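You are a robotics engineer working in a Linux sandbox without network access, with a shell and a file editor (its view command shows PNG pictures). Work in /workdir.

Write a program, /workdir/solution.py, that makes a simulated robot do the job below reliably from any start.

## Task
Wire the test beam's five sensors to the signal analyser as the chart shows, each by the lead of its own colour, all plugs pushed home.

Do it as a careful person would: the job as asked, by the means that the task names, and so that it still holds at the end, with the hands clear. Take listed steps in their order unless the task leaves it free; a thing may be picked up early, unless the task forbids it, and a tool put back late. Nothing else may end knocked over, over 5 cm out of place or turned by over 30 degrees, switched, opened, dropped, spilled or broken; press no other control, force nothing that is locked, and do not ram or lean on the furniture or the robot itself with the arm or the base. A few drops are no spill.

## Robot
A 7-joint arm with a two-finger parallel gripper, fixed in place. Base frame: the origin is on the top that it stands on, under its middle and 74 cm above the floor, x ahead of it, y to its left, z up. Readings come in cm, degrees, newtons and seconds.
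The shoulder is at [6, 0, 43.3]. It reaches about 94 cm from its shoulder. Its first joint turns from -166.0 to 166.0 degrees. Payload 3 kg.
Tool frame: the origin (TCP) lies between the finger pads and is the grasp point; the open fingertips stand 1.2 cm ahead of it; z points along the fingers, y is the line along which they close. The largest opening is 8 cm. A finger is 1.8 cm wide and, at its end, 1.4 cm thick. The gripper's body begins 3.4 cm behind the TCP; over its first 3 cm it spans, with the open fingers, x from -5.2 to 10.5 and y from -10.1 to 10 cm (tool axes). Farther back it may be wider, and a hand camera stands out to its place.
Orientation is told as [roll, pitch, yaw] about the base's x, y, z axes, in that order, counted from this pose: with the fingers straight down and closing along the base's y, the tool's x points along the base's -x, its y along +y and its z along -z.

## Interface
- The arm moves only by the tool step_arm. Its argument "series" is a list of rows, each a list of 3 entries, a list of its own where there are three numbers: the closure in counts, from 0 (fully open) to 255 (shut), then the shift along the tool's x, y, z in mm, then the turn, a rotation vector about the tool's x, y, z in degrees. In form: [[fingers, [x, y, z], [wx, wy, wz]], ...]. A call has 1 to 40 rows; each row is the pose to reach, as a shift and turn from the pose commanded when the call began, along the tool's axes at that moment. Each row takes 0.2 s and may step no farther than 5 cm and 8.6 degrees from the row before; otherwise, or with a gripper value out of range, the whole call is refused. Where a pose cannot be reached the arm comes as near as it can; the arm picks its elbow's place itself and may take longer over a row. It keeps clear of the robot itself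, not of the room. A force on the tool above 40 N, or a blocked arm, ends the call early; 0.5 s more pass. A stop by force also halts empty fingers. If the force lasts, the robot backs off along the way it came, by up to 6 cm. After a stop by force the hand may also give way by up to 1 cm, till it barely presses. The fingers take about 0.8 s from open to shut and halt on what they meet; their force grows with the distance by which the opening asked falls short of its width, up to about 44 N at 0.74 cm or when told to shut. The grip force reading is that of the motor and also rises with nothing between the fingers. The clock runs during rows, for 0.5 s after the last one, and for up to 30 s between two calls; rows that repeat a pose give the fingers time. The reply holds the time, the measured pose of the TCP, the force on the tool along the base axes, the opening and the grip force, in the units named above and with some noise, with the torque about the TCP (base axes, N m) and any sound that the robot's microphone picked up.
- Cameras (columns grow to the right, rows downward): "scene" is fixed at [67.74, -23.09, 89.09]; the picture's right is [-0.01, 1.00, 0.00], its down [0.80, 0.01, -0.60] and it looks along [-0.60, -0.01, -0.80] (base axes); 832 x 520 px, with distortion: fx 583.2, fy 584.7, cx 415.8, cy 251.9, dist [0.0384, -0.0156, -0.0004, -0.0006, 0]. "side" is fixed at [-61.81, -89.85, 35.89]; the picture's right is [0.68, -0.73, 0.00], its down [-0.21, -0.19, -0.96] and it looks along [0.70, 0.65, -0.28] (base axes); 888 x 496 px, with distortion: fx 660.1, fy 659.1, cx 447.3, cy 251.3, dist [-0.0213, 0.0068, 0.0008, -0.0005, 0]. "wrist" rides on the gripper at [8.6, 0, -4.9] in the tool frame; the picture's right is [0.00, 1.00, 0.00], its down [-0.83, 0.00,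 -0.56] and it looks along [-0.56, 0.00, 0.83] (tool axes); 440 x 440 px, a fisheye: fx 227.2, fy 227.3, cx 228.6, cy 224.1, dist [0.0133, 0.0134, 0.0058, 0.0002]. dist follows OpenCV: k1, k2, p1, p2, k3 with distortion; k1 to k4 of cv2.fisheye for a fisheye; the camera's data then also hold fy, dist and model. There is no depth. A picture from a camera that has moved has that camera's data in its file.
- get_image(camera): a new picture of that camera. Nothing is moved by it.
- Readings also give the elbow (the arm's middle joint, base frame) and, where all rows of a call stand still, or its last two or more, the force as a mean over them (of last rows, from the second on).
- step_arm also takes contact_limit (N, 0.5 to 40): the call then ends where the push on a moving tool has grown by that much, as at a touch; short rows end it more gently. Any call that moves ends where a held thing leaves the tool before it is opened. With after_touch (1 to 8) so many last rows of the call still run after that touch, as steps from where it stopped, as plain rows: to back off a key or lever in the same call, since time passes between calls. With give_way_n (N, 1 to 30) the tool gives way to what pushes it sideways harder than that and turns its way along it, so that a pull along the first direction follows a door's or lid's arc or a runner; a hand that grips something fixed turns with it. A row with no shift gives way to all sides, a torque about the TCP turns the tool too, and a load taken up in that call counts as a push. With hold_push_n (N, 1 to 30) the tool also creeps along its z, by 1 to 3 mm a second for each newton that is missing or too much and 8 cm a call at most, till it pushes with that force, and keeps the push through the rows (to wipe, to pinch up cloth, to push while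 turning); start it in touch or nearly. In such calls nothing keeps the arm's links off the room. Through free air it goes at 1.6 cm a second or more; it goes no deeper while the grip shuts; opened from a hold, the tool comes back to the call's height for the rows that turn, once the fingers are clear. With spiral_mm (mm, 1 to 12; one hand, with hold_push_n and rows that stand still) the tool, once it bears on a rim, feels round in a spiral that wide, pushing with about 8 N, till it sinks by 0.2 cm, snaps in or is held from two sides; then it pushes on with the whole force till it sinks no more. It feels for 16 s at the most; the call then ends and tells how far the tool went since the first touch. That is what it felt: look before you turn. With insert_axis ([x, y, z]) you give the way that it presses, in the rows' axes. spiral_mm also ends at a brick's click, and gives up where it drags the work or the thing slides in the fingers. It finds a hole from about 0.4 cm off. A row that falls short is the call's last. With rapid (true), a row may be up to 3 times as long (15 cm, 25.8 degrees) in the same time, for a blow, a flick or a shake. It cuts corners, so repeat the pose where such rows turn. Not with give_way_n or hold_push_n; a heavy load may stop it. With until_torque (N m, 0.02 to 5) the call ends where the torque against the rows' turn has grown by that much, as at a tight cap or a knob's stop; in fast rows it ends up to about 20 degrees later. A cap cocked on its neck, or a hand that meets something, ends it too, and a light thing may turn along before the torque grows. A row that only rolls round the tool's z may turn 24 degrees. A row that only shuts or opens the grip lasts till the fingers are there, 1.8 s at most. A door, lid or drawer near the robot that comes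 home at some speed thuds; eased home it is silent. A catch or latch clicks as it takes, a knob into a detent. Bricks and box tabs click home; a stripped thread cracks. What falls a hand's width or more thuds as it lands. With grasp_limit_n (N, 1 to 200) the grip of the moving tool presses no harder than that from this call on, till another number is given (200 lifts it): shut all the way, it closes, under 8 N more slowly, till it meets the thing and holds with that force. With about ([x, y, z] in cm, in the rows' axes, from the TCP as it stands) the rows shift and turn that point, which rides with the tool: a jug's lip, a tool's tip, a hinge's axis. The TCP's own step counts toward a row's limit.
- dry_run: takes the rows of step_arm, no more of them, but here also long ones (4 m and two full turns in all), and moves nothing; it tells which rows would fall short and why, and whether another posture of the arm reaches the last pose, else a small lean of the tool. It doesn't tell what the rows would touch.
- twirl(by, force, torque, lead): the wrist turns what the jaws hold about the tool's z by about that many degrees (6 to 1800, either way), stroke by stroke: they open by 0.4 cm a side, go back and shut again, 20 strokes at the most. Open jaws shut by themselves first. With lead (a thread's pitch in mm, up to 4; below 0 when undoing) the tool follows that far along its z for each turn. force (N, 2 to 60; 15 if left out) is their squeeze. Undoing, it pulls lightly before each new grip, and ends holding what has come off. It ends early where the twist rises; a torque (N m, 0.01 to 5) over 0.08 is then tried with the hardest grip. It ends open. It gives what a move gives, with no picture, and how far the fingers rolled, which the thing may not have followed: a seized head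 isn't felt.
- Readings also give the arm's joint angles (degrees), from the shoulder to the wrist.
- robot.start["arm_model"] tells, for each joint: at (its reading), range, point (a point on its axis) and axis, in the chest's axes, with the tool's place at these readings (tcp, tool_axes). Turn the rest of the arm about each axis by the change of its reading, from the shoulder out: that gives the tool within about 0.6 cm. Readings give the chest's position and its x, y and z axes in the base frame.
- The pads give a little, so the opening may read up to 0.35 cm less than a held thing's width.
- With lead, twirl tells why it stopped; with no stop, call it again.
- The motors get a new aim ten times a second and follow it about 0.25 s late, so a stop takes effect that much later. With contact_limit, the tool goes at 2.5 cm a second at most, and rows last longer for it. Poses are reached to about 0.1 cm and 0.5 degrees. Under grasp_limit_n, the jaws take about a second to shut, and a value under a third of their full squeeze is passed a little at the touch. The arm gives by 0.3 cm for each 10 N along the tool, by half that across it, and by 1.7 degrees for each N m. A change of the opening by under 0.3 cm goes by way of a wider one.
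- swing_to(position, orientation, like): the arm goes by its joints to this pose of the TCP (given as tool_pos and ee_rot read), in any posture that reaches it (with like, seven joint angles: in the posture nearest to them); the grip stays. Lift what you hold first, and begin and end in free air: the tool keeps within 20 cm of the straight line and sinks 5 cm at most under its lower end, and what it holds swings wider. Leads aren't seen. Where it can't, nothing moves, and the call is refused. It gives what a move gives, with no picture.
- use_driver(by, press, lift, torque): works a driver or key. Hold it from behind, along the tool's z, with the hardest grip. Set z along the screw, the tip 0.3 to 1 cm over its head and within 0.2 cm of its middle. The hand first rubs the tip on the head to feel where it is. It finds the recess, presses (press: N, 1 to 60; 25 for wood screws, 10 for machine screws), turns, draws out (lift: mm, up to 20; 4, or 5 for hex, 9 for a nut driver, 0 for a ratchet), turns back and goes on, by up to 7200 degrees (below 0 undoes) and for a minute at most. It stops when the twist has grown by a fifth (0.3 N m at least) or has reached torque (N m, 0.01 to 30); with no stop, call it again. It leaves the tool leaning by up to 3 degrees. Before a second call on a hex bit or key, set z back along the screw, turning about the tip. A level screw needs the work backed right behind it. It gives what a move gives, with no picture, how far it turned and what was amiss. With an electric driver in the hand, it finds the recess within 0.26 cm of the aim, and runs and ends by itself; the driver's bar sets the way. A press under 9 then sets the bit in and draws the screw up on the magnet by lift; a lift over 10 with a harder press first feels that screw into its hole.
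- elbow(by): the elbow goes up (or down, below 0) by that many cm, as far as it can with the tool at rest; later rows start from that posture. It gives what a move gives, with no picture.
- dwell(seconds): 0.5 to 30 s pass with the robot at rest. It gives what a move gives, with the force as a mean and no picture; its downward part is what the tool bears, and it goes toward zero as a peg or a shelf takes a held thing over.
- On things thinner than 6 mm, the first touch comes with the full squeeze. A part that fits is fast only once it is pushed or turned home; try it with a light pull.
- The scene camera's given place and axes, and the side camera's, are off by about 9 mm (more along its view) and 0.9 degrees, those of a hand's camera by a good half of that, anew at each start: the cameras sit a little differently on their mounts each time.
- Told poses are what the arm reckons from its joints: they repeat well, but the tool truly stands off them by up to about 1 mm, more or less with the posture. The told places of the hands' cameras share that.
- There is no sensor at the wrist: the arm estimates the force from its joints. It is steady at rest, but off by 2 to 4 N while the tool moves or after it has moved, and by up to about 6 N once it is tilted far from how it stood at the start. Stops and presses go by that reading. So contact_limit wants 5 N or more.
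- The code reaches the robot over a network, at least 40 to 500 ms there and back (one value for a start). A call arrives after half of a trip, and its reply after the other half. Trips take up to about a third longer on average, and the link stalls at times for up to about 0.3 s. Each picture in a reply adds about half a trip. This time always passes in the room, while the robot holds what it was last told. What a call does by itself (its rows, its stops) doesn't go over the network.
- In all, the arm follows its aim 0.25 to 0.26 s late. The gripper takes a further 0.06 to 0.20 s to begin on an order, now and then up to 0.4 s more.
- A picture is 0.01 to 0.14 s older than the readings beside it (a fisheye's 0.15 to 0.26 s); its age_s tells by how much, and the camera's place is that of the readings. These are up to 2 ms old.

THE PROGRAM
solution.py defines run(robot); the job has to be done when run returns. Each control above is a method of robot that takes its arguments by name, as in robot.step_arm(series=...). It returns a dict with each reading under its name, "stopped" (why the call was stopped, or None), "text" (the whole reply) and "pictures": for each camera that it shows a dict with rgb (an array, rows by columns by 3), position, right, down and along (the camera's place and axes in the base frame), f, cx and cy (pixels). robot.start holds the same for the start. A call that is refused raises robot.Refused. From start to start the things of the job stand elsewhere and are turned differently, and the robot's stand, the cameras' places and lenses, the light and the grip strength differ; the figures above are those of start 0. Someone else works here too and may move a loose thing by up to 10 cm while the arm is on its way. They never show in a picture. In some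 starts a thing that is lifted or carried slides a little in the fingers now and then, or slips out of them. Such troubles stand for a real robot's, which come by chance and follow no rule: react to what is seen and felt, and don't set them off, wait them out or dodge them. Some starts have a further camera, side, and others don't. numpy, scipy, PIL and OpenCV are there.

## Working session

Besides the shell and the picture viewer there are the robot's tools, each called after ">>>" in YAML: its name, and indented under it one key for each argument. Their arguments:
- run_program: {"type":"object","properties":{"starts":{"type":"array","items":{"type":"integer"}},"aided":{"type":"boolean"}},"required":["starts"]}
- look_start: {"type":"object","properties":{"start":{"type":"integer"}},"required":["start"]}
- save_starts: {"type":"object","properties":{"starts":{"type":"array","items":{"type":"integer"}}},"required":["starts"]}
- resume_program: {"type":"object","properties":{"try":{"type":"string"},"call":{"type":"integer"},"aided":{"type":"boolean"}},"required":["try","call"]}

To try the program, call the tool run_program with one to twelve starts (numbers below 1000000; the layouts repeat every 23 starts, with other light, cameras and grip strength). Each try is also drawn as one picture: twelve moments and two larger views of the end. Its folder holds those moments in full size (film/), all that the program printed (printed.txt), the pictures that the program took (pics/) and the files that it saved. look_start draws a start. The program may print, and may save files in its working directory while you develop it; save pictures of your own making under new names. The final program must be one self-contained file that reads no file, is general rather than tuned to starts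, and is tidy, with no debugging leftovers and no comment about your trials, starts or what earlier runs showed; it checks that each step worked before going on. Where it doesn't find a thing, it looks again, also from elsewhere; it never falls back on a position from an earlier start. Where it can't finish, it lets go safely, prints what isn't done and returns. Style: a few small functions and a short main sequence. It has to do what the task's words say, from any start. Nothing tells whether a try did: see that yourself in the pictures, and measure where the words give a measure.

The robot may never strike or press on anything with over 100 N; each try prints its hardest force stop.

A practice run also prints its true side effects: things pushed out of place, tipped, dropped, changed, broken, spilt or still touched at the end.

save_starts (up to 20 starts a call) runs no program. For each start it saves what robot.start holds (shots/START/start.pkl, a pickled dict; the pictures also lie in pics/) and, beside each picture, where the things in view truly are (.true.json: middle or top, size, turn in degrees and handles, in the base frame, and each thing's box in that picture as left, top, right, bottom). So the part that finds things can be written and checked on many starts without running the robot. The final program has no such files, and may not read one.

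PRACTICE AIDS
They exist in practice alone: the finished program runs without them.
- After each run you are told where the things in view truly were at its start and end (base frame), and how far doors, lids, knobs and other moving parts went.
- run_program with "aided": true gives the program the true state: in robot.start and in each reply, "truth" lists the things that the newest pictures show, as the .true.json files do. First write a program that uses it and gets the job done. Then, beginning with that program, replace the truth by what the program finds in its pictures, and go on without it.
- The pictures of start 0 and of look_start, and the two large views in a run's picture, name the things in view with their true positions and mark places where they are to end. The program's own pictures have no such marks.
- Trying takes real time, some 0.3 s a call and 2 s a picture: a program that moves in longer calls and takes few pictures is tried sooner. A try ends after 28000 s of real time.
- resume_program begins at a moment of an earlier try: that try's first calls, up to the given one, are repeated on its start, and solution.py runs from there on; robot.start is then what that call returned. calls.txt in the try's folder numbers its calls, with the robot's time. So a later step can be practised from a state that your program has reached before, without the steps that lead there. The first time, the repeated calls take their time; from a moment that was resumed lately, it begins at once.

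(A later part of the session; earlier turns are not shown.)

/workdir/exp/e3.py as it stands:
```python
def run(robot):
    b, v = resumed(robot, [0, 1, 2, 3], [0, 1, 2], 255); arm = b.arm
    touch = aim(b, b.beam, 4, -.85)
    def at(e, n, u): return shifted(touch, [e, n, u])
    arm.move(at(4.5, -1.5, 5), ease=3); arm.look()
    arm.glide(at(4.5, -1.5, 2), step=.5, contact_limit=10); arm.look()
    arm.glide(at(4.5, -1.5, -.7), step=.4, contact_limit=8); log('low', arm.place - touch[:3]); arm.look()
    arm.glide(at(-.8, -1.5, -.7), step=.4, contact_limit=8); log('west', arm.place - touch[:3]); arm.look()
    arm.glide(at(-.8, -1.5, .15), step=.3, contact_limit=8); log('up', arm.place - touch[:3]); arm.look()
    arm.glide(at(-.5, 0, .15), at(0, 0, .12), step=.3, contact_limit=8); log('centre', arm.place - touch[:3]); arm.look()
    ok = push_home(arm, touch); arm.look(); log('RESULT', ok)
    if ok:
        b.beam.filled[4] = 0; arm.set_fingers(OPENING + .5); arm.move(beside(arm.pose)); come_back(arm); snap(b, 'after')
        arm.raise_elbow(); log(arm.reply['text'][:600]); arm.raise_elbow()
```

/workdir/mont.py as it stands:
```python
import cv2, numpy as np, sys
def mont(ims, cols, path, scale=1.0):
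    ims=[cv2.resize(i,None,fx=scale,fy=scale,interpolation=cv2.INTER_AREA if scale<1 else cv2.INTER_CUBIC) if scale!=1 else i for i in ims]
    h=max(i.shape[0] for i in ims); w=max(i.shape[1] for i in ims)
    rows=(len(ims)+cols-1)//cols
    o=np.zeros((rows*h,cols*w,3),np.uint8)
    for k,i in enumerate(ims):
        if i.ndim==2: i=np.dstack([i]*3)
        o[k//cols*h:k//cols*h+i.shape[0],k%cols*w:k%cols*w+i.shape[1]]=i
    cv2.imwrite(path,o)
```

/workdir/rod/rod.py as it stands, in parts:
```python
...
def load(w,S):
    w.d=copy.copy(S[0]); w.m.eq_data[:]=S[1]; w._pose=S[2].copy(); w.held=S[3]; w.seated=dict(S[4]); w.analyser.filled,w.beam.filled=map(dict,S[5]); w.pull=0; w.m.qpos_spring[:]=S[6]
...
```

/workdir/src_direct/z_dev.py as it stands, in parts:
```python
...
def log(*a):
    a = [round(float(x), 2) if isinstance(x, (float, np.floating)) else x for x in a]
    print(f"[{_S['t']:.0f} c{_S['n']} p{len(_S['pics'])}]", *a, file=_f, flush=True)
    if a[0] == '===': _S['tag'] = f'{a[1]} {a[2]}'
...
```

```bash
cd /workdir; cat src/h_job.py src/z_dev.py
```

```text
# ---------------------------------------------------------------- picking a plug up

TILT = 45
OPENING = 2.1
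GRIP_POINT = -.65
SAFE_HEIGHT = 18
# Ways to grip a lying plug, as (yaw, tilt, roll). A slanted grasp is fit for plugging in; the others only move it.
SLANTED = [(yaw, TILT, 0) for yaw in (0, 10, -10, 20, -20)]
UPRIGHT = [(flip + yaw, tilt, roll) for roll, yaw, tilt, flip in
           product((0, 10, -10), (0, 20, -20, 40, -40, 60, -60), (0, 20, -20), (0, 180))]


def opening(yaw):
    return OPENING + 2.6 * abs(np.sin(np.radians(yaw)))


def grasp_pose(plug, yaw=0, tilt=TILT, roll=0):
    """The hand round the body of a plug (x, y, azimuth) that lies on the table, fingertips on the table."""
    pose = hand_pose(np.r_[plug[:2], 0] + GRIP_POINT * heading(plug[2]), plug[2] + yaw, tilt, roll)
    fingertips = np.array(list(product((-1, 1), (-1, 1), [1]))) * [.9, opening(yaw) / 2 + 1.2, 1.2]
    height = .04 - (fingertips @ hand_axes(pose).T)[:, 2].min()
    sideways = (height - PLUG_RADIUS) * np.tan(np.radians(roll)) * heading(pose[3] - 90)
    return shifted(pose, height * UP + sideways - .21 * tilt / TILT * heading(pose[3]))


def over(grasp):
    return shifted(grasp, 5.5 * UP - 3.5 * grasp[4] / TILT * heading(grasp[3]))


def at_height(pose, height):
    return np.r_[pose[:2], height, pose[3:]]


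def grasp_room(grasp, boxes):
    if not 100 < winding(grasp) < 335:
        return -1
    return min(hand_clearance(pose, boxes) for pose in (grasp, shifted(grasp, 2 * UP), over(grasp)))


def finger_room(bench, view, plug, style):
    """The sideways shift of a grasp that keeps the fingertips off other things, and how much is still under them."""
    grasp = grasp_pose(plug, *style)
    ahead, side = heading(grasp[3]), heading(grasp[3] - 90)
    along, across = grid(np.arange(-.8, 1.25, .1), np.arange(-4.5, 4.51, .05)).transpose(2, 0, 1)
    points = np.r_[grasp[:2], .5] + along[..., None] * ahead + across[..., None] * side
    foreign = np.abs((points[..., :2] - plug[:2]) @ heading(plug[2] + 90)[:2]) > PLUG_RADIUS + .25
    clutter = (bench.clutter(view, points) * foreign).mean(0)
    shifts = np.arange(-.3, .31, .05)
    under = np.array([clutter[abs(abs(across[0] - shift) - opening(style[0]) / 2 - .75) < .8].mean()
                      for shift in shifts])
    best = np.argmin(under + .1 * abs(shifts))
    return shifts[best] * side, under[best]


def twin_on_left(plug, plugs):
    """Held by such a plug, a lead hangs with a twist that can make its other end land on its pin."""
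    return any(.5 < (other[:2] - plug[:2]) @ heading(plug[2] + 90)[:2] < 7 for other, _ in plugs)


def fitting_style(plug, styles, boxes, room=.8):
    return next((style for style in styles if grasp_room(grasp_pose(plug, *style), boxes) > room), None)


def grasp_options(bench, view, plugs):
    """(plug, style) for those of the plugs that the hand can get at, the best first."""
    options = []
    for plug, score in plugs:
        style = fitting_style(plug, SLANTED + UPRIGHT, bench.boxes())
        if style:
            cost = (10 * finger_room(bench, view, plug, style)[1] + 30 * max(.76 - score, 0)
                    + (abs(style[0]) / 10 if style in SLANTED else 5) + 2.5 * twin_on_left(plug, plugs))
            options.append((cost, plug, style))
    log('options', options)
    return [option[1:] for option in sorted(options, key=lambda option: option[0])]


def come_over(arm, pose):
    arm.move(at_height(pose, max(min(arm.place[2], SAFE_HEIGHT), pose[2])), pose, ease=3)


def set_down(arm, pose):
    """Lowers the fingertips till they touch; gives how far above the pose they stopped."""
    arm.move(shifted(pose, 1.8 * UP), ease=3)
    arm.glide(shifted(pose, -.2 * UP), step=.12, contact_limit=7)
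    height = arm.place[2] - pose[2]
    arm.glide(shifted(arm.pose, .05 * UP))
    log('down', height)
    return height


def flatten(bench, plug, style):
    """Presses the cable down just behind a plug, since a stiff lead can prop its plug up on the pin."""
    arm, press = bench.arm, shifted(grasp_pose(plug, *style), .45 * UP - 3.5 * heading(plug[2]))
    if hand_clearance(press, bench.boxes()) > .8:
        arm.aim_fingers(0)
        arm.move(at_height(press, SAFE_HEIGHT), shifted(press, 7 * UP + 2 * heading(plug[2])), ease=3)
        arm.glide(shifted(press, 1.2 * UP), step=.5, contact_limit=9)
        arm.glide(press, step=.15, contact_limit=7)
        log('flattened', arm.place - press[:3])
        arm.move(shifted(arm.pose, 4 * UP))


def rake(bench, view, colour, plug):
    """Pushes the cable of a plug that the fingers cannot get round aside, so that the plug comes to lie freer."""
    arm, boxes, strokes = bench.arm, bench.boxes(), []
    places = PlugFinder(view, colour, bench.table_tint).cable(plug, 16)[3:]
    for (far, place), side in product(enumerate(places), (90, -90)):
        way = heading(place[2] + side)
        tips, goal = np.r_[place[:2], .3] - 2.1 * way, plug + 5 * way
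        cost = (5 * bench.clutter(view, level_grid(tips, 1.2, .2)).mean() + 2 * bench.crowding(goal) + far / 30
                + (goal[0] < -8) + (distance(np.array([[*goal[:2], 1]]), boxes)[0] < 7))
        for facing in (0, 180, 90, -90):
            start = hand_pose(tips + .94 * UP, place[2] + side + facing, 0)
            if min(grasp_room(start, boxes), grasp_room(shifted(start, 7 * way), boxes)) > .8:
                strokes.append((cost, start, 7 * way))
    if strokes:
        cost, start, stroke = min(strokes, key=lambda stroke: stroke[0])
        log('rake', plug, start, stroke, cost)
        arm.aim_fingers(0)
        come_over(arm, over(start))
        set_down(arm, start)
        arm.glide(shifted(arm.pose, stroke), step=.5, contact_limit=12)
        arm.move(over(arm.pose))


def pick_up(bench, colour, plug, style):
    """Takes a close look at the plug and lifts it; gives how far it lies from the TCP, or None if it is hemmed in."""
    arm, watch = bench.arm, over(grasp_pose(plug, *style))
    arm.aim_fingers(opening(style[0]))
    come_over(arm, watch)
    view = arm.look()
    plug, score = PlugFinder(view, colour, bench.table_tint).near(plug, 1.6)
    style = fitting_style(plug, SLANTED * (style in SLANTED) + [style], bench.boxes(), .4)
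    log('close', plug, score, style)
    if score < .68 or not style or abs(wrap(plug[2] + style[0] - watch[3])) > 35:
        raise Trouble(f'the {colour} plug is not where it was')
    shift, under = finger_room(bench, view, plug, style)
    grasp = shifted(grasp_pose(plug, *style), shift)
    log('under', shift, under)
    arm.aim_fingers(opening(style[0]))
    if under > .3 or (height := set_down(arm, grasp)) > .9:
        arm.move(over(grasp))
        return None
    arm.set_fingers(0)
    log('gripped', height, arm.width)
    bench.held = style, max(height, 0)
    arm.move(over(grasp))
    if style not in SLANTED or height > .45 or not 1.15 < arm.width < 1.4:
        raise Trouble(f'the {colour} plug is not held well')
    return PLUG_RADIUS - grasp[2] - height - .05


def take_plug(bench, colour, failures):
    """Picks a loose plug of the lead up; gives how far it lies from the TCP."""
    view, plugs = bench.loose_plugs(colour)
    options = grasp_options(bench, view, plugs)
    plug, style = options[failures // 2 % len(options)] if options else (plugs[0][0], None)
    if style and (failures or any(bench.seated(colour))):
        flatten(bench, plug, style)
    drop = pick_up(bench, colour, plug, style) if style else None
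    if drop is None:
        rake(bench, view, colour, plug)
        raise Trouble(f'the {colour} plug was hemmed in')
    return drop


def free_spot(bench, colour):
    """A clear place (x, y, azimuth) for a plug whose lead runs from there to its channel with little slack."""
    socket, boxes = bench.analyser.socket(bench.channels[colour]), bench.boxes()

    def cost(spot):
        return (100 * bench.crowding(spot, colour) + .5 * max(2 - spot[0], 0) + max(-57 - spot[1], 0)
                + abs(spot[2] - 220) / 15 + abs(np.linalg.norm(spot[:2] - socket[:2]) - 32) / 8
                + 10 * (grasp_room(grasp_pose(spot), boxes) < 3))

    return min((np.r_[(socket + reach * heading(azimuth))[:2], azimuth]
                for reach, azimuth in product(range(26, 37, 2), range(195, 246, 5))), key=cost)


def lay_down(bench, colour):
    """Puts the plug that the hand holds on a clear place."""
    arm, (style, height), spot = bench.arm, bench.held, free_spot(bench, colour)
    grasp = shifted(grasp_pose(spot, *style), height * UP)
    arm.move(at_height(shifted(grasp, -6 * heading(spot[2])), SAFE_HEIGHT), shifted(grasp, 3 * UP), ease=3)
    arm.glide(grasp, step=.2, contact_limit=7)
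    arm.set_fingers(arm.width + 1.2)
    arm.move(over(grasp))


# ---------------------------------------------------------------- carrying it

HANGING_HEIGHT = 52
# How a hanging lead is laid down: how far its upper end is past the place for the lower one, its height, the tilt
LANDING = [(-7, 48, -15), (-4, 43, -15), (5, 40, -20), (12, 35, -30)]
# The way round a lead's first plug: the place as counted from its socket, the azimuth, the tilt, the roll
ROUND = [([-11, -22, 16], 240, 25, -15), ([7, -18, 18], 245, 20, -22), ([9, -4, 18], 255, 10, -25),
         ([7, 9, 18], 290, -25, -15)]
# That way goes on till it is this far from the first plug, which draws the slack out
SNUG = 33


def outward_at(place, tilt=TILT - 90):
    """The hand at a place, turned as far outwards as the last joint allows."""
    return hand_pose(place, min(azimuth_of(place) + 372, 345), tilt)


def lay_out(bench, colour, above):
    """Lifts the lead clear, turns the hand round, and lays the far end on a clear place on the way to a socket."""
    arm, spot = bench.arm, free_spot(bench, colour)
    log('spot', spot)
    start = unwound(arm.pose)
    middle = np.clip(start[:2] - 14 * heading(start[3])[:2], [-4, -60], [10, -37 - 6 * (start[3] > 200)])
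    arm.move(hand_pose([*middle, HANGING_HEIGHT], min(start[3], 200), min(start[4], 20)), step=2.5, ease=6)
    ways = [outward_at(np.r_[spot[:2], height] - past * heading(spot[2]), tilt) for past, height, tilt in LANDING]
    ways = [shifted(pose, 3.5 * heading(pose[3])) for pose in ways]
    arm.move(at_height(ways[0], HANGING_HEIGHT - 2), step=2, ease=6)
    arm.move(*ways[1:], step=1.5, ease=4)
    arm.move(at_height(shifted(above, 4 * heading(spot[2])), 24), above, step=2, ease=4)


def clear_of(boxes, pose):
    """The pose, drawn towards the robot as far as the chart asks for."""
    drawn = (shifted(pose, [-back, 0, 0]) for back in range(9))
    return next((pose for pose in drawn if hand_clearance(pose, boxes) > .5), pose)


def way_round(bench, colour):
    first = bench.analyser.socket(bench.channels[colour]) * [1, 1, 0]
    return [clear_of(bench.boxes(), hand_pose(first + place, *angles)) for place, *angles in ROUND]


def lead_round(bench, colour, above):
    """Takes the second plug round the first one, so that the slack comes to lie on the side away from the robot."""
    arm, way = bench.arm, way_round(bench, colour)
    far = bench.analyser.socket(bench.channels[colour])[1] + SNUG
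    beyond = [hand_pose([above[0] + 5, far, above[2]], 350, TILT - 90)] if far > above[1] + 1 else []
    last = [clear_of(bench.boxes(), pose) for pose in beyond + [shifted(above, [6, 0, 0])]]
    arm.move(at_height(arm.pose, 11), *way[:2], step=2.5, ease=3)
    arm.raise_elbow()
    arm.move(*way[2:], *last, above, step=2.5, ease=3)


def come_back(arm):
    """Brings the hand up and, from the rows of sockets, back over the open table."""
    pose = arm.pose
    if pose[0] > 15 and pose[4] < -30:
        arm.move(at_height(pose, max(pose[2], 26)), outward_at([21, min(pose[1], -24), 27]),
                 outward_at([14, -41, 26]), ease=3)
    elif pose[2] < SAFE_HEIGHT - 2:
        arm.move(at_height(pose, SAFE_HEIGHT))


# ---------------------------------------------------------------- plugging it in

PIN_AHEAD = 2.3 - GRIP_POINT + .21
PIN_DEPTH = .95


def plugging_pose(socket, azimuth, drop):
    """The hand with the tip of the pin on a socket; the plug's axis is `drop` from the TCP."""
    return hand_pose(socket + PIN_AHEAD * UP - drop * heading(azimuth), azimuth, TILT - 90)


def waiting_pose(bench, row, index, drop):
    """The hand high over a socket: square to the row, unless the chart or other plugs would be in its way."""
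    boxes = bench.boxes()

    def merit(azimuth):
        pose = shifted(plugging_pose(row.socket(index), azimuth, drop), -PIN_DEPTH * UP)
        return (min(hand_clearance(pose, boxes), .5) - abs(azimuth - square) / 100
                - max(wrap(azimuth - azimuth_of(pose)) - 45, 0) / 10)

    square = row.pose[3] + 90
    azimuth = max(square + np.arange(-35, 36, 5), key=merit)
    log('azimuth', azimuth - square, merit(azimuth))
    return shifted(plugging_pose(row.socket(index), azimuth, drop), 8.5 * UP - 1.5 * heading(azimuth))


def aim(bench, row, index, drop):
    """Looks down at the socket; gives the pose in which the pin touches it."""
    arm = bench.arm
    view = arm.look()
    if row.follow(view):
        arm.move(waiting_pose(bench, row, index, drop), ease=3)
        view = arm.look()
    socket = row.spot(view, index, .6, EMPTY)
    log('socket', row.socket(index), None if socket is None else socket - row.socket(index), arm.width)
    snap(bench, 'above')
    return plugging_pose(row.socket(index) if socket is None else socket, arm.pose[3], drop)


def sweep(arm, touch, way):
    """Wipes the pin across the socket, to move a cable that lies on it."""
    skim = shifted(touch, .22 * UP)
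    arm.glide(shifted(skim, 2 * UP - 2 * way), shifted(skim, -2 * way), step=.4, contact_limit=8)
    arm.glide(shifted(skim, 2.2 * way), skim, step=.4, contact_limit=8)


def push_home(arm, touch):
    """Pushes the pin down, and feels round for the hole where it lands on the rim; tells whether it snapped in."""
    arm.heard('snap')
    arm.glide(shifted(touch, -(PIN_DEPTH + 1) * UP), step=.15, contact_limit=17)
    log('pushed', arm.place - touch[:3], arm.reply['force'], 'snap' in arm.sounds)
    if 'snap' not in arm.sounds and abs(arm.place[2] - touch[2] + .15) < .25:
        arm.glide(shifted(arm.pose, .2 * UP), contact_limit=15)
        arm.stand(2, hold_push_n=16, spiral_mm=5, insert_axis=(-UP @ arm.axes).tolist())
        log('spiral', arm.place - touch[:3], 'snap' in arm.sounds)
    return arm.heard('snap')


def beside(seat):
    """The hand drawn back from a plug that stands in its socket."""
    return shifted(seat, 4.5 * UP + 2.8 * heading(seat[3]))


def plug_in(bench, row, index, drop):
    """Pushes the plug that is held over the socket home, and lets go."""
    arm, touch = bench.arm, aim(bench, row, index, drop)
    if arm.width < 1 or 'pop' in arm.sounds:
        raise Trouble('a plug was lost on the way')
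    arm.move(shifted(touch, 3 * UP), ease=3)
    arm.glide(shifted(touch, 1.2 * UP), step=.4, contact_limit=10)
    for way in (0, 90, 180, 270, None):
        if push_home(arm, touch):
            row.filled[index] = arm.pose - np.r_[row.socket(index), 0, 0, 0], drop
            arm.set_fingers(OPENING + .5)
            return arm.move(beside(arm.pose))
        arm.glide(shifted(arm.pose, 2.5 * UP), step=.3, contact_limit=25)
        snap(bench, 'stuck')
        if way is None or arm.width < 1:
            raise Trouble('a plug did not go into its socket')
        sweep(arm, touch, heading(way))


def pull_out(bench, row, index):
    """Takes a seated plug as it was held when it went in; gives how far it lies from the TCP."""
    arm, (offset, drop) = bench.arm, row.filled[index]
    seat = shifted(offset, row.socket(index))
    arm.aim_fingers(OPENING + .5)
    arm.go_home()
    arm.move(outward_at([14, -41, 26]), outward_at([21, min(seat[1], -24), 27]), at_height(beside(seat), 26),
             beside(seat), ease=3)
    arm.move(shifted(seat, .1 * UP), step=.4, contact_limit=10)
    arm.set_fingers(0)
    bench.held = SLANTED[0], 0
    arm.glide(shifted(arm.pose, 2.5 * UP), step=.25)
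    if arm.heard('pop'):
        del row.filled[index]
    if index in row.filled or arm.width < 1:
        arm.set_fingers(OPENING + .5)
        raise Trouble('a plug could not be taken out again')
    come_back(arm)
    return drop


# ---------------------------------------------------------------- the job

ATTEMPTS = 10


def plug_next_end(bench, colour, failures):
    """Plugs the lead into its channel or, after that, its sensor; begins anew where it cannot go on."""
    (channel, sensor), (in_channel, in_sensor) = bench.ends(colour), bench.seated(colour)
    if in_sensor or in_channel and failures > 3:
        drop, in_channel = pull_out(bench, *(sensor if in_sensor else channel)), False
    else:
        drop = take_plug(bench, colour, failures)
    carry, socket = (lead_round, sensor) if in_channel else (lay_out, channel)
    carry(bench, colour, waiting_pose(bench, *socket, drop))
    plug_in(bench, *socket, drop)


def free_hand(bench, colour):
    """Lays down whatever the hand still holds, and brings it back over the table."""
    arm = bench.arm
    if arm.closure == 255 and arm.width > .2:
        if bench.seated(colour)[0] and arm.place[0] > 15 and arm.place[2] > 5:
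            arm.move(at_height(arm.pose, 19), *way_round(bench, colour)[::-1], step=2.5, ease=3)
        come_back(arm)
        lay_down(bench, colour)
    come_back(arm)


def let_go(arm):
    arm.set_fingers(OPENING + .5)
    arm.glide(at_height(arm.pose, max(arm.place[2], 24)), step=1, contact_limit=20)


def attempt(bench, step, *arguments):
    """Tells whether the step worked."""
    try:
        step(bench, *arguments)
    except (Trouble, bench.arm.robot.Refused) as trouble:
        log('TROUBLE', step.__name__, trouble)
        return False
    return True


def unwired(bench):
    """The leads that are not in at both ends, from the first channel on, since each is led round the ones before it."""
    return [colour for colour in sorted(bench.channels, key=bench.channels.get) if not all(bench.seated(colour))]


def wire(bench):
    left, failures = dict.fromkeys(bench.channels, ATTEMPTS), dict.fromkeys(bench.channels, 0)
    while colour := next((colour for colour in unwired(bench) if left[colour]), None):
        left[colour] -= 1
        log('===', colour, failures[colour])
        failures[colour] = 0 if attempt(bench, plug_next_end, colour, failures[colour]) else failures[colour] + 1
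        if not attempt(bench, free_hand, colour):
            let_go(bench.arm)
        snap(bench, 'after')
        if bench.arm.heard('pop') or not unwired(bench):
            attempt(bench, Bench.inspect)


def run(robot):
    bench = Bench(Arm(robot))
    if attempt(bench, Bench.survey) or attempt(bench, Bench.survey):
        wire(bench)
        print(f'Not wired: {", ".join(unwired(bench))}.' if unwired(bench) else 'All five sensors are wired.')
    else:
        print('Nothing is wired: the sockets or the chart could not be made out.')
    bench.arm.glide(at_height(HOME, 30), ease=2)
    snap(bench, 'end')


import pickle, time, traceback
np.set_printoptions(suppress=True, linewidth=250, precision=2, legacy='1.25')
_f = open('log.txt', 'w'); _T = time.time(); _S = {'t': 0, 'pics': [], 'n': 0, 'tag': ''}
def log(*a):
    a = [round(float(x), 2) if isinstance(x, (float, np.floating)) else x for x in a]
    print(f"[{_S['t']:.0f} c{_S['n']} p{len(_S['pics'])}]", *a, file=_f, flush=True)
    if a[0] == '===': _S['tag'] = f'{a[1]} {a[2]}'
class _Robot:
    def __init__(s, r): s.r = r; s.start = r.start; s.Refused = r.Refused; s.last = r.start; s.calls = open('moves.txt', 'w')
    def __getattr__(s, name):
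        def call(**kw):
            _S['n'] += 1
            if _S['t'] > LIMIT: raise SystemError('time limit')
            r = getattr(s.r, name)(**kw)
            _S['t'] = r.get('t', _S['t'])
            if name == 'get_image':
                p = dict(r['pictures'][kw['camera']]); p.update(cam=kw['camera'], truth=r.get('truth'), tag=f"{len(_S['pics'])} {_S['tag']}", width=s.last['width'], tool=(s.last['tool_pos'], s.last['ee_rot']), t=_S['t'])
                _S['pics'].append(p)
            else:
                s.last = r
                extra = [l for l in r['text'].split('\n') if 'heard' in l]
                print(_S['n'], name, {k: v for k, v in kw.items() if k not in ('series', 'like', 'orientation', 'position')} or '', r['t'], r['tool_pos'], r['ee_rot'], r['force'], r['width'], [round(q) for q in r['joint angles']], r['stopped'] or '', extra or '', file=s.calls, flush=True)
                if r['stopped'] and 'contact_limit' not in kw or extra and 'snap' not in extra[0]: log('NOTE', name, r['stopped'], extra)
            return r
        return call
def snap(bench, tag):
    keep = _S['tag']; _S['tag'] = keep + ' ' + tag
    r = bench.arm.robot.get_image(camera='scene') if tag in SNAPS else None
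    _S['tag'] = keep
    if r and r.get('truth'): log(tag, bench.arm.pose, [(t['centre'], t.get('tilt'), t.get('top_z')) for t in r['truth'] if t['name'].startswith(keep.split()[0])])
SNAPS = ('after', 'end', 'above', 'low', 'stuck'); LIMIT = 1000
_run = run
def run(robot):
    try: _run(_Robot(robot))
    except Exception: log('CRASH', traceback.format_exc())
    finally:
        pickle.dump(_S['pics'], open('log.pkl', 'wb')); log('real', time.time() - _T)
```

```bash
cd /workdir; python res.py exp/e3.py 016_start0:237 016_start12:217
```

```text
{(21.84, -6.37, 17.36): ([[0.23, -0.55, 0.14, -0.29, 0.31, 0.05], [23.14, -26.22, 5.25, -88.5], [22.43, 3.46, 5.67, -89.93], [38.38, -7.44, -11.25]], []), (21.81, -6.14, 17.22): ([[0.29, -0.17, 0.25, -0.01, 0.13, -0.23], [22.24, -25.24, 5.28, -94.09], [22.45, 3.47, 5.69, -89.98], [38.81, -7.38, -18.38]], [])}
```

>>> resume_program:
  try: "016_start0"
  call: 237
  aided: true

```text
start 0: the program ran to its end; ended at 569 s after 3 calls; force stops 0; side effects: hk white lead b is still touched; picture: runs/017_start0/film.png
truly, at the start (base frame, cm): red lead middle [-7.1, -31.8, 0.3]; red plug middle [-8.8, -18.9, 0.7], turned 180.0 degrees; red plug middle [-4.8, -18.9, 0.7], turned 0.0 degrees; yellow lead middle [9.3, -60.9, 0.3]; yellow plug middle [-3.6, -62.9, 0.7], turned -90.0 degrees; yellow plug middle [-3.6, -58.9, 0.7], turned 90.0 degrees; green lead middle [0.0, -31.9, 0.3]; green plug middle [-2.0, -18.9, 0.7], turned 180.0 degrees; green plug middle [1.9, -18.9, 0.7], turned 0.0 degrees; blue lead middle [11.5, -51.8, 0.3]; blue plug middle [-1.1, -55.0, 0.7], turned -85.0 degrees; blue plug middle [-1.5, -51.0, 0.7], turned 96.0 degrees; white lead middle [7.1, -33.2, 0.3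]; white plug middle [5.0, -20.2, 0.7], turned 180.0 degrees; white plug middle [8.9, -20.3, 0.7], turned 0.0 degrees
truly, at the end (base frame, cm): red lead middle [23.8, -6.0, 7.4]; red plug middle [23.0, -20.2, 6.6], turned 167.0 degrees; red plug middle [22.5, 12.9, 7.0], turned 134.0 degrees; yellow lead middle [22.9, -10.2, 7.8]; yellow plug middle [23.1, -24.2, 6.5], turned 147.0 degrees; yellow plug middle [22.5, 8.2, 6.9], turned 102.0 degrees; green lead middle [24.7, -8.1, 5.9]; green plug middle [22.9, -16.3, 6.5], turned 173.0 degrees; green plug middle [22.5, 3.4, 6.9], turned 95.0 degrees; blue lead middle [11.5, -51.8, 0.3]; blue plug middle [-1.1, -55.0, 0.7], turned -85.0 degrees; blue plug middle [-1.5, -51.3, 0.7], turned 99.0 degrees; white lead middle [23.0, -19.0, 10.4]; white plug middle [23.2, -28.3, 6.5], turned 170.0 degrees; white plug middle [21.0, -6.7, 16.6], turned 94.0 degrees; sensor test beam middle [22.5, 6.0, 2.8], turned -90.0 degrees
truly, parts that move: desk lamp switch slides from 0 (shut) to 2 (open) mm: -0 at the start, -0 to -0 on the way, -0 at the end
```

>>> resume_program:
  try: "016_start12"
  call: 217
  aided: true

```text
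start 12: the program ran to its end; ended at 540 s after 3 calls; force stops 1, the hardest at 40 N; side effects: hk white lead b is still touched; picture: runs/018_start12/film.png
truly, at the start (base frame, cm): red lead middle [-7.1, -31.8, 0.3]; red plug middle [-8.8, -18.9, 0.7], turned 180.0 degrees; red plug middle [-4.8, -18.9, 0.7], turned 0.0 degrees; yellow lead middle [9.3, -60.9, 0.3]; yellow plug middle [-3.6, -62.9, 0.7], turned -90.0 degrees; yellow plug middle [-3.6, -58.9, 0.7], turned 90.0 degrees; green lead middle [0.0, -31.9, 0.3]; green plug middle [-2.0, -18.9, 0.7], turned 180.0 degrees; green plug middle [1.9, -18.9, 0.7], turned 0.0 degrees; blue lead middle [11.5, -51.8, 0.3]; blue plug middle [-1.0, -55.1, 0.7], turned -84.0 degrees; blue plug middle [-1.5, -51.2, 0.7], turned 96.0 degrees; white lead middle [7.1, -31.8, 0.3]; white plug middle [4.8, -18.9, 0.7], turned 180.0 degrees; white plug middle [8.8, -18.9, 0.7], turned 0.0 degrees
truly, at the end (base frame, cm): red lead middle [22.1, -5.4, 8.0]; red plug middle [22.7, -19.3, 6.5], turned 139.0 degrees; red plug middle [22.4, 13.0, 7.0], turned 73.0 degrees; yellow lead middle [22.1, -10.1, 8.4]; yellow plug middle [22.4, -23.3, 6.5], turned 146.0 degrees; yellow plug middle [22.4, 8.2, 6.9], turned 103.0 degrees; green lead middle [24.8, -8.1, 6.2]; green plug middle [23.0, -15.3, 6.5], turned 167.0 degrees; green plug middle [22.5, 3.4, 6.9], turned 90.0 degrees; blue lead middle [11.3, -53.6, 0.3]; blue plug middle [-1.2, -56.4, 0.7], turned -82.0 degrees; blue plug middle [-1.5, -54.8, 0.7], turned 101.0 degrees; white lead middle [22.3, -18.3, 10.4]; white plug middle [22.2, -27.3, 6.5], turned 173.0 degrees; white plug middle [20.9, -6.2, 16.4], turned 75.0 degrees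; sensor test beam middle [22.5, 6.0, 2.8], turned -90.0 degrees
truly, parts that move: desk lamp switch slides from 0 (shut) to 2 (open) mm: -0 at the start, -0 to -0 on the way, -0 at the end
```

```bash
cd /workdir; cat runs/017_start0/log.txt runs/018_start12/log.txt; cat runs/017_start0/moves.txt
```

```text
[568 c2 p1] socket [22.44 -6.14  5.67] [-0.09 -0.04  0.  ] 1.26
[568 c3 p2] CRASH Traceback (most recent call last):
  File "solution.py", line 1179, in run
    try: _run(_Robot(robot))
         ~~~~^^^^^^^^^^^^^^^
  File "solution.py", line 1132, in run
    touch = aim(b, b.beam, 4, -.85)
  File "solution.py", line 981, in aim
    snap(bench, 'above')
    ~~~~^^^^^^^^^^^^^^^^
  File "solution.py", line 1175, in snap
    if r and r.get('truth'): log(tag, bench.arm.pose, [(t['centre'], t.get('tilt'), t.get('top_z')) for t in r['truth'] if t['name'].startswith(keep.split()[0])])
                                                                                                                                                ~~~~~~~~~~~~^^^
IndexError: list index out of range

[568 c3 p2] real 858.79
[540 c2 p1] socket [22.45 -6.13  5.69] None 1.29
[540 c3 p2] CRASH Traceback (most recent call last):
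  File "solution.py", line 1179, in run
    try: _run(_Robot(robot))
         ~~~~^^^^^^^^^^^^^^^
  File "solution.py", line 1132, in run
    touch = aim(b, b.beam, 4, -.85)
  File "solution.py", line 981, in aim
    snap(bench, 'above')
    ~~~~^^^^^^^^^^^^^^^^
  File "solution.py", line 1175, in snap
    if r and r.get('truth'): log(tag, bench.arm.pose, [(t['centre'], t.get('tilt'), t.get('top_z')) for t in r['truth'] if t['name'].startswith(keep.split()[0])])
                                                                                                                                                ~~~~~~~~~~~~^^^
IndexError: list index out of range

[540 c3 p2] real 669.14
1 dwell {'seconds': 0.5} 568.2 [21.84, -6.39, 17.36] [-0.4, -45.1, -159.8] [-1.7, -0.4, -1.1] 1.26 [-94, 20, 79, 166, -44, 65, -169]  
```

```bash
cd /workdir; sed -i "s/'n': 0, 'tag': ''}/'n': 0, 'tag': 'white 0'}/" src/z_dev.py; python res.py exp/e3.py 016_start0:237 016_start12:217 >/dev/null; cat v9.py v10.py v5.py
```

```text
# enlarged wrist pictures: v9.py run:k,k ...
import pickle,sys,cv2,numpy as np
from mont import mont
I=[]
for a in sys.argv[1:]:
    r,ks=a.split(':'); L=pickle.load(open('runs/'+r+'/log.pkl','rb'))
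    for k in ks.split(','):
        p=L[int(k)]; i=cv2.resize(p['rgb'][0:180,80:370,::-1],None,fx=2.4,fy=2.4,interpolation=cv2.INTER_CUBIC); cv2.putText(i,r+' '+p['tag'],(5,20),0,.6,(0,255,255),2); I.append(i)
mont(I,2,'v/b.png')
# close zoom on the beam's end: v10.py z run:k,k
import pickle,sys,cv2,numpy as np
from mont import mont
from base import project
I=[]; z=float(sys.argv[1])
for a in sys.argv[2:]:
    r,ks=a.split(':'); L=pickle.load(open('runs/'+r+'/log.pkl','rb'))
    for k in ks.split(','):
        p=L[int(k)]
        x,y=np.meshgrid(np.arange(6,34,.075),np.arange(-44,20,.075),indexing='ij'); P=np.dstack([x,y,0*x+z])
        i=cv2.remap(p['rgb'][...,::-1],project(p,P).astype(np.float32),None,cv2.INTER_CUBIC); cv2.putText(i,r+' '+p['tag']+str(np.round(p['position'])),(5,20),0,.6,(0,255,255),2); I.append(i)
mont(I,2,'v/b.png')
# scene pictures chosen by tag substrings:  v5.py zmax run:first:last ...
import pickle,sys,cv2,numpy as np,itertools
from mont import mont
def crop(p,lo=(-10,-55,0),hi=(38,18,float(sys.argv[1]))):
    P=np.array(list(itertools.product(*zip(lo,hi))),float); A=np.column_stack([p['right'],p['down'],p['along']]); l=(P-p['position'])@A
    uv=l[:,:2]/l[:,2:]*p['f']+[p['cx'],p['cy']]; a=np.maximum(uv.min(0),0).astype(int); b=uv.max(0).astype(int)
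    i=p['rgb'][a[1]:b[1],a[0]:b[0],::-1]; k=min(500/i.shape[1],400/i.shape[0]); i=cv2.resize(i,None,fx=k,fy=k,interpolation=cv2.INTER_AREA)
    cv2.putText(i,p['tag'],(5,20),0,.6,(0,255,255),2); return i
I=[]
for a in sys.argv[2:]:
    r,ks=a.split(':'); L=pickle.load(open('runs/'+r+'/log.pkl','rb'))
    for k in ks.split(','):
        if '-' in k: lo,hi=map(int,k.split('-')); I+=[crop(p) for p in L[lo:hi+1] if p['cam']=='scene']
        else:
            p=L[int(k)]
            if p['cam']=='scene': I.append(crop(p))
            else: i=cv2.resize(p['rgb'][...,::-1],(400,400)); cv2.putText(i,p['tag'],(5,20),0,.6,(0,255,255),2); I.append(i)
mont(I,3,'v/b.png')
```

>>> resume_program:
  try: "016_start0"
  call: 237
  aided: true

```text
start 0: the program ran to its end; ended at 596 s after 24 calls; force stops 0; side effects: hk white lead b is still touched; hk green lead is still touched; picture: runs/019_start0/film.png
truly, at the start (base frame, cm): red lead middle [-7.1, -31.8, 0.3]; red plug middle [-8.8, -18.9, 0.7], turned 180.0 degrees; red plug middle [-4.8, -18.9, 0.7], turned 0.0 degrees; yellow lead middle [9.3, -60.9, 0.3]; yellow plug middle [-3.6, -62.9, 0.7], turned -90.0 degrees; yellow plug middle [-3.6, -58.9, 0.7], turned 90.0 degrees; green lead middle [0.0, -31.9, 0.3]; green plug middle [-2.0, -18.9, 0.7], turned 180.0 degrees; green plug middle [1.9, -18.9, 0.7], turned 0.0 degrees; blue lead middle [11.5, -51.8, 0.3]; blue plug middle [-1.1, -55.0, 0.7], turned -85.0 degrees; blue plug middle [-1.5, -51.0, 0.7], turned 96.0 degrees; white lead middle [7.1, -33.2, 0.3]; white plug middle [5.0, -20.2, 0.7], turned 180.0 degrees; white plug middle [8.9, -20.3, 0.7], turned 0.0 degrees
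truly, at the end (base frame, cm): red lead middle [23.8, -6.0, 7.4]; red plug middle [23.0, -20.2, 6.6], turned 167.0 degrees; red plug middle [22.5, 13.0, 7.0], turned 134.0 degrees; yellow lead middle [22.7, -10.2, 7.6]; yellow plug middle [23.1, -24.2, 6.5], turned 147.0 degrees; yellow plug middle [22.5, 8.2, 6.9], turned 102.0 degrees; green lead middle [24.7, -8.2, 5.7]; green plug middle [22.9, -16.3, 6.5], turned 173.0 degrees; green plug middle [22.5, 3.4, 6.9], turned 95.0 degrees; blue lead middle [11.5, -51.8, 0.3]; blue plug middle [-1.1, -55.0, 0.7], turned -85.0 degrees; blue plug middle [-1.5, -51.3, 0.7], turned 99.0 degrees; white lead middle [24.8, -21.0, 7.4]; white plug middle [23.2, -28.3, 6.5], turned 170.0 degrees; white plug middle [22.4, -6.2, 7.4], turned 93.0 degrees; sensor test beam middle [22.5, 6.0, 2.8], turned -90.0 degrees
```

```bash
cd /workdir; cat runs/019_start0/log.txt; python v9.py 019_start0:0,2,3,4,5,6,7,8
```

```text
[568 c2 p1] socket [22.44 -6.14  5.67] [-0.09 -0.04  0.  ] 1.26
[568 c3 p2] above [ 21.84  -6.39  17.36  19.92 -45.1    0.28] [([23.0, -19.0, 10.4], None, 20.7), ([23.2, -28.3, 6.5], 1, None), ([21.0, -6.7, 16.6], 1, None)]
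[578 c10 p4] low [ 4.46 -1.5  -0.74]
[583 c13 p5] west [-0.74 -1.44 -0.64]
[586 c16 p6] up [-0.82 -1.56  0.1 ]
[590 c19 p7] centre [-0.    0.05  0.16]
[594 c22 p8] pushed [ 0.12 -0.   -0.77] [-1.8, 2.4, 2.4] False
[595 c24 p9] RESULT False
[595 c24 p9] real 86.59
```

View /workdir/v/b.png

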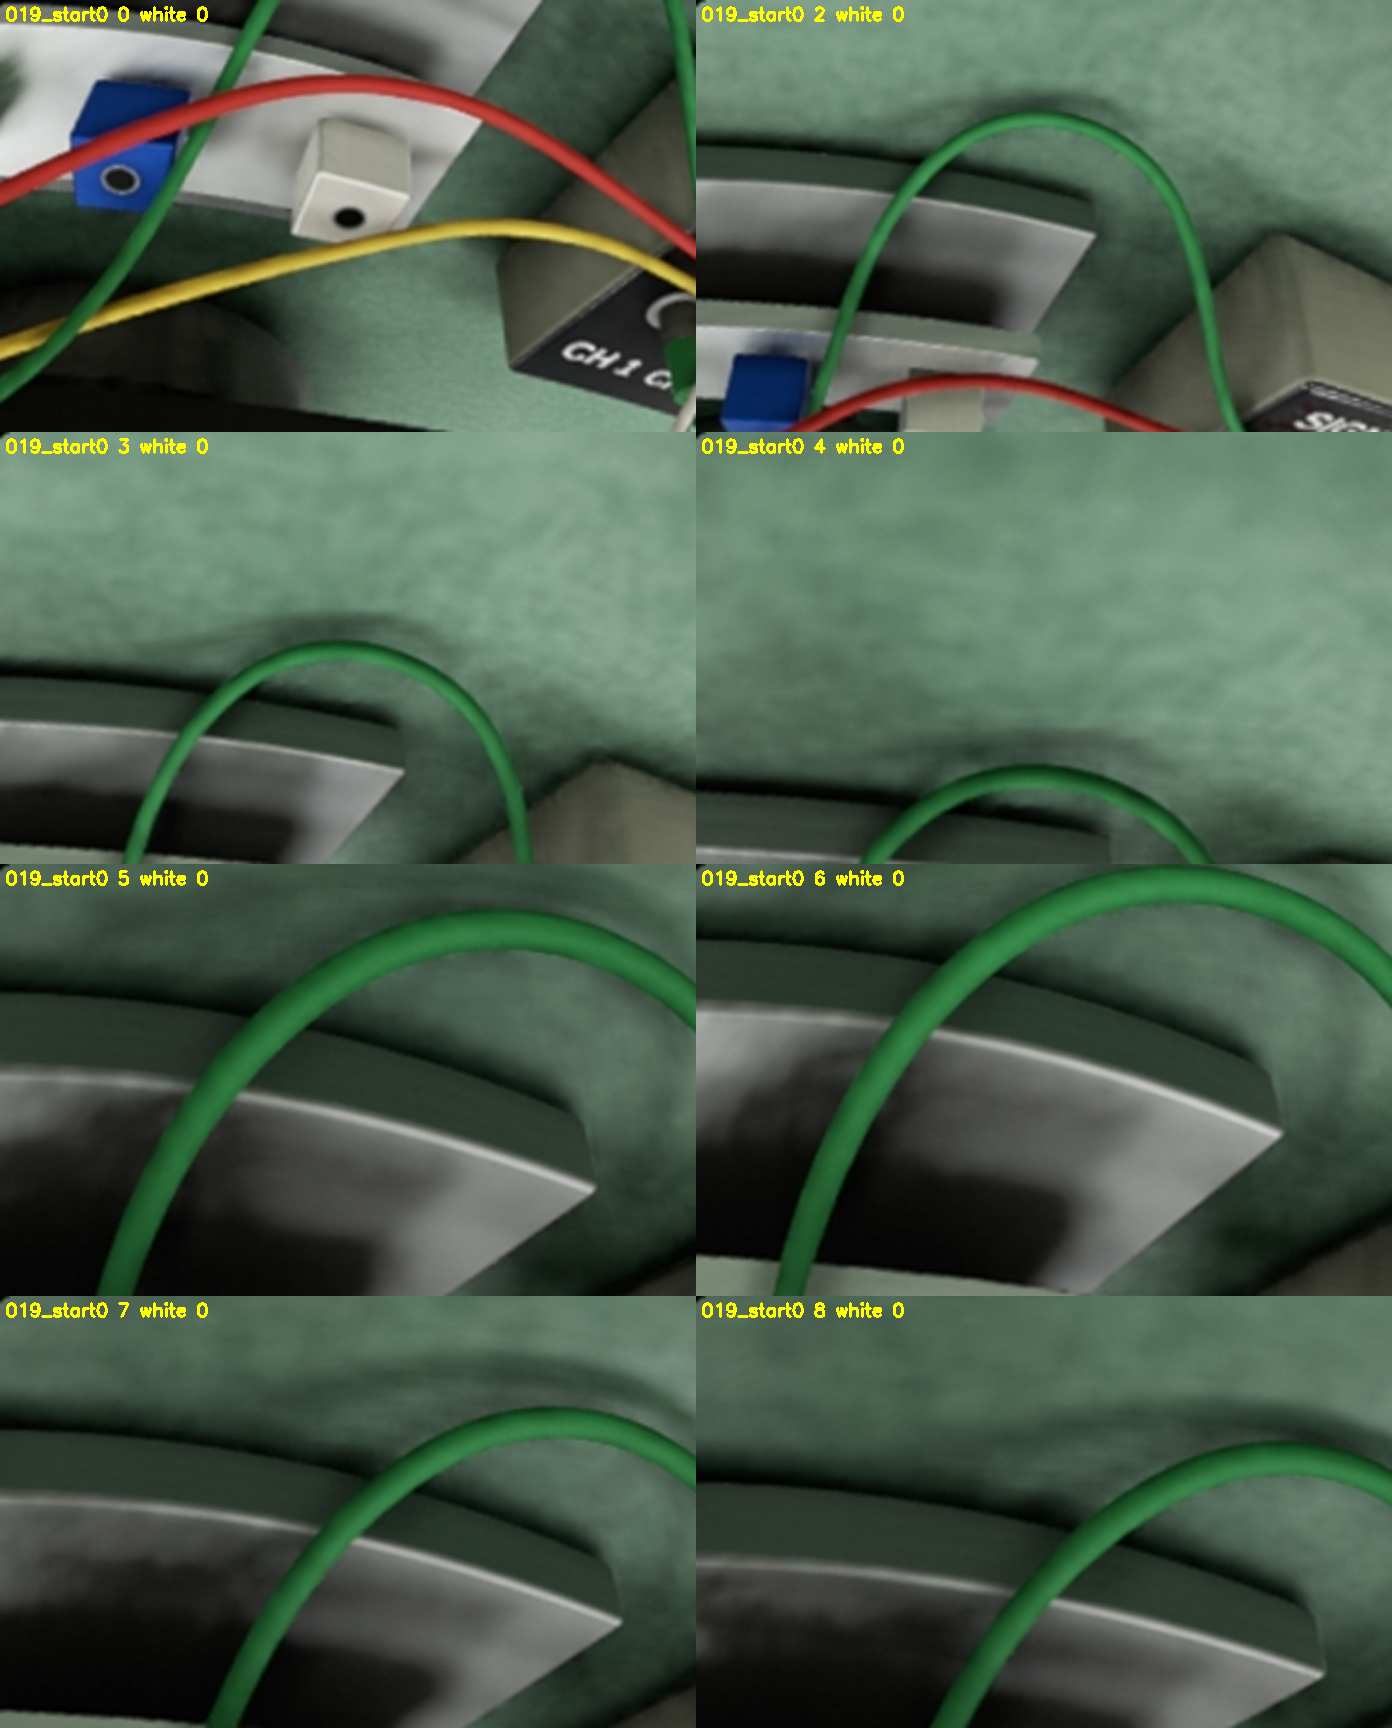

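```bash
cd /workdir; python - <<'E'
import pickle,cv2
from mont import mont
L=pickle.load(open('runs/019_start0/log.pkl','rb'))
I=[]
for k in (2,3,4,5,6,7,8):
    i=cv2.resize(L[k]['rgb'][120:440,60:400,::-1],None,fx=1.5,fy=1.5,interpolation=cv2.INTER_CUBIC); cv2.putText(i,str(k),(5,20),0,.6,(0,255,255),2); I.append(i)
mont(I,3,'v/b.png')
E
cat runs/019_start0/moves.txt | tail -12; ls runs/019_start0 runs/019_start0/film
```

```text
7 step_arm {'contact_limit': 10} 574.3 [27.66, -7.35, 10.81] [0.4, -44.8, -160.0] [-2.1, 2.5, -0.1] 1.26 [-68, 38, 50, 152, -56, 68, -160]  
8 dwell {'seconds': 0.5} 575.4 [27.66, -7.35, 10.81] [0.4, -44.8, -160.0] [-1.9, 2.1, -0.2] 1.26 [-68, 38, 50, 152, -56, 68, -160]  
10 step_arm {'contact_limit': 8} 578.0 [27.61, -7.39, 8.09] [-0.3, -45.3, -159.9] [-3.0, 1.7, -0.2] 1.26 [-64, 43, 45, 149, -60, 67, -158]  
11 dwell {'seconds': 0.5} 579.2 [27.61, -7.39, 8.09] [-0.3, -45.3, -159.9] [-3.5, 1.7, -0.4] 1.26 [-64, 43, 45, 149, -60, 67, -158]  
13 step_arm {'contact_limit': 8} 583.2 [22.41, -7.33, 8.19] [-0.1, -44.8, -160.1] [0.4, 2.3, -1.5] 1.26 [-68, 40, 43, 157, -65, 63, -155]  
14 dwell {'seconds': 0.5} 584.3 [22.39, -7.34, 8.2] [-0.1, -44.8, -160.1] [0.2, 2.5, -1.6] 1.26 [-68, 40, 43, 157, -65, 63, -155]  
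16 step_arm {'contact_limit': 8} 586.1 [22.33, -7.45, 8.93] [-0.3, -45.2, -159.9] [-1.1, 2.1, -1.2] 1.26 [-69, 38, 44, 157, -64, 63, -156]  
17 dwell {'seconds': 0.5} 587.3 [22.33, -7.45, 8.93] [-0.3, -45.2, -159.9] [-1.0, 2.1, -0.9] 1.26 [-69, 38, 44, 157, -64, 63, -156]  
19 step_arm {'contact_limit': 8} 590.1 [23.15, -5.84, 8.99] [0.6, -44.9, -160.6] [-1.9, 3.1, -1.0] 1.26 [-66, 39, 46, 157, -62, 64, -154]  
20 dwell {'seconds': 0.5} 591.2 [23.15, -5.84, 8.99] [0.6, -44.9, -160.6] [-2.0, 3.1, -0.9] 1.26 [-66, 39, 46, 157, -62, 64, -154]  
22 step_arm {'contact_limit': 17} 594.2 [23.27, -5.89, 8.06] [-0.2, -45.1, -160.1] [-1.8, 2.4, 2.4] 1.26 [-65, 41, 44, 155, -63, 64, -154] stopped in row 11: the force on the tool changed by as much as was asked; the commanded pose now lies on the row's line, as far along as the tool got 
23 dwell {'seconds': 0.5} 595.3 [23.25, -5.9, 8.2] [-0.1, -45.0, -160.2] [0.2, 2.5, 3.1] 1.26 [-65, 41, 44, 156, -63, 64, -154]  
runs/019_start0:
calls.txt
film
film.png
log.pkl
log.txt
moves.txt
pics
printed.txt
solution.py

runs/019_start0/film:
00_561s.png
01_561s.png
02_561s.png
03_569s.png
04_569s.png
05_569s.png
06_569s.png
07_569s.png
08_569s.png
09_596s.png
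10_596s.png
11_596s.png
```

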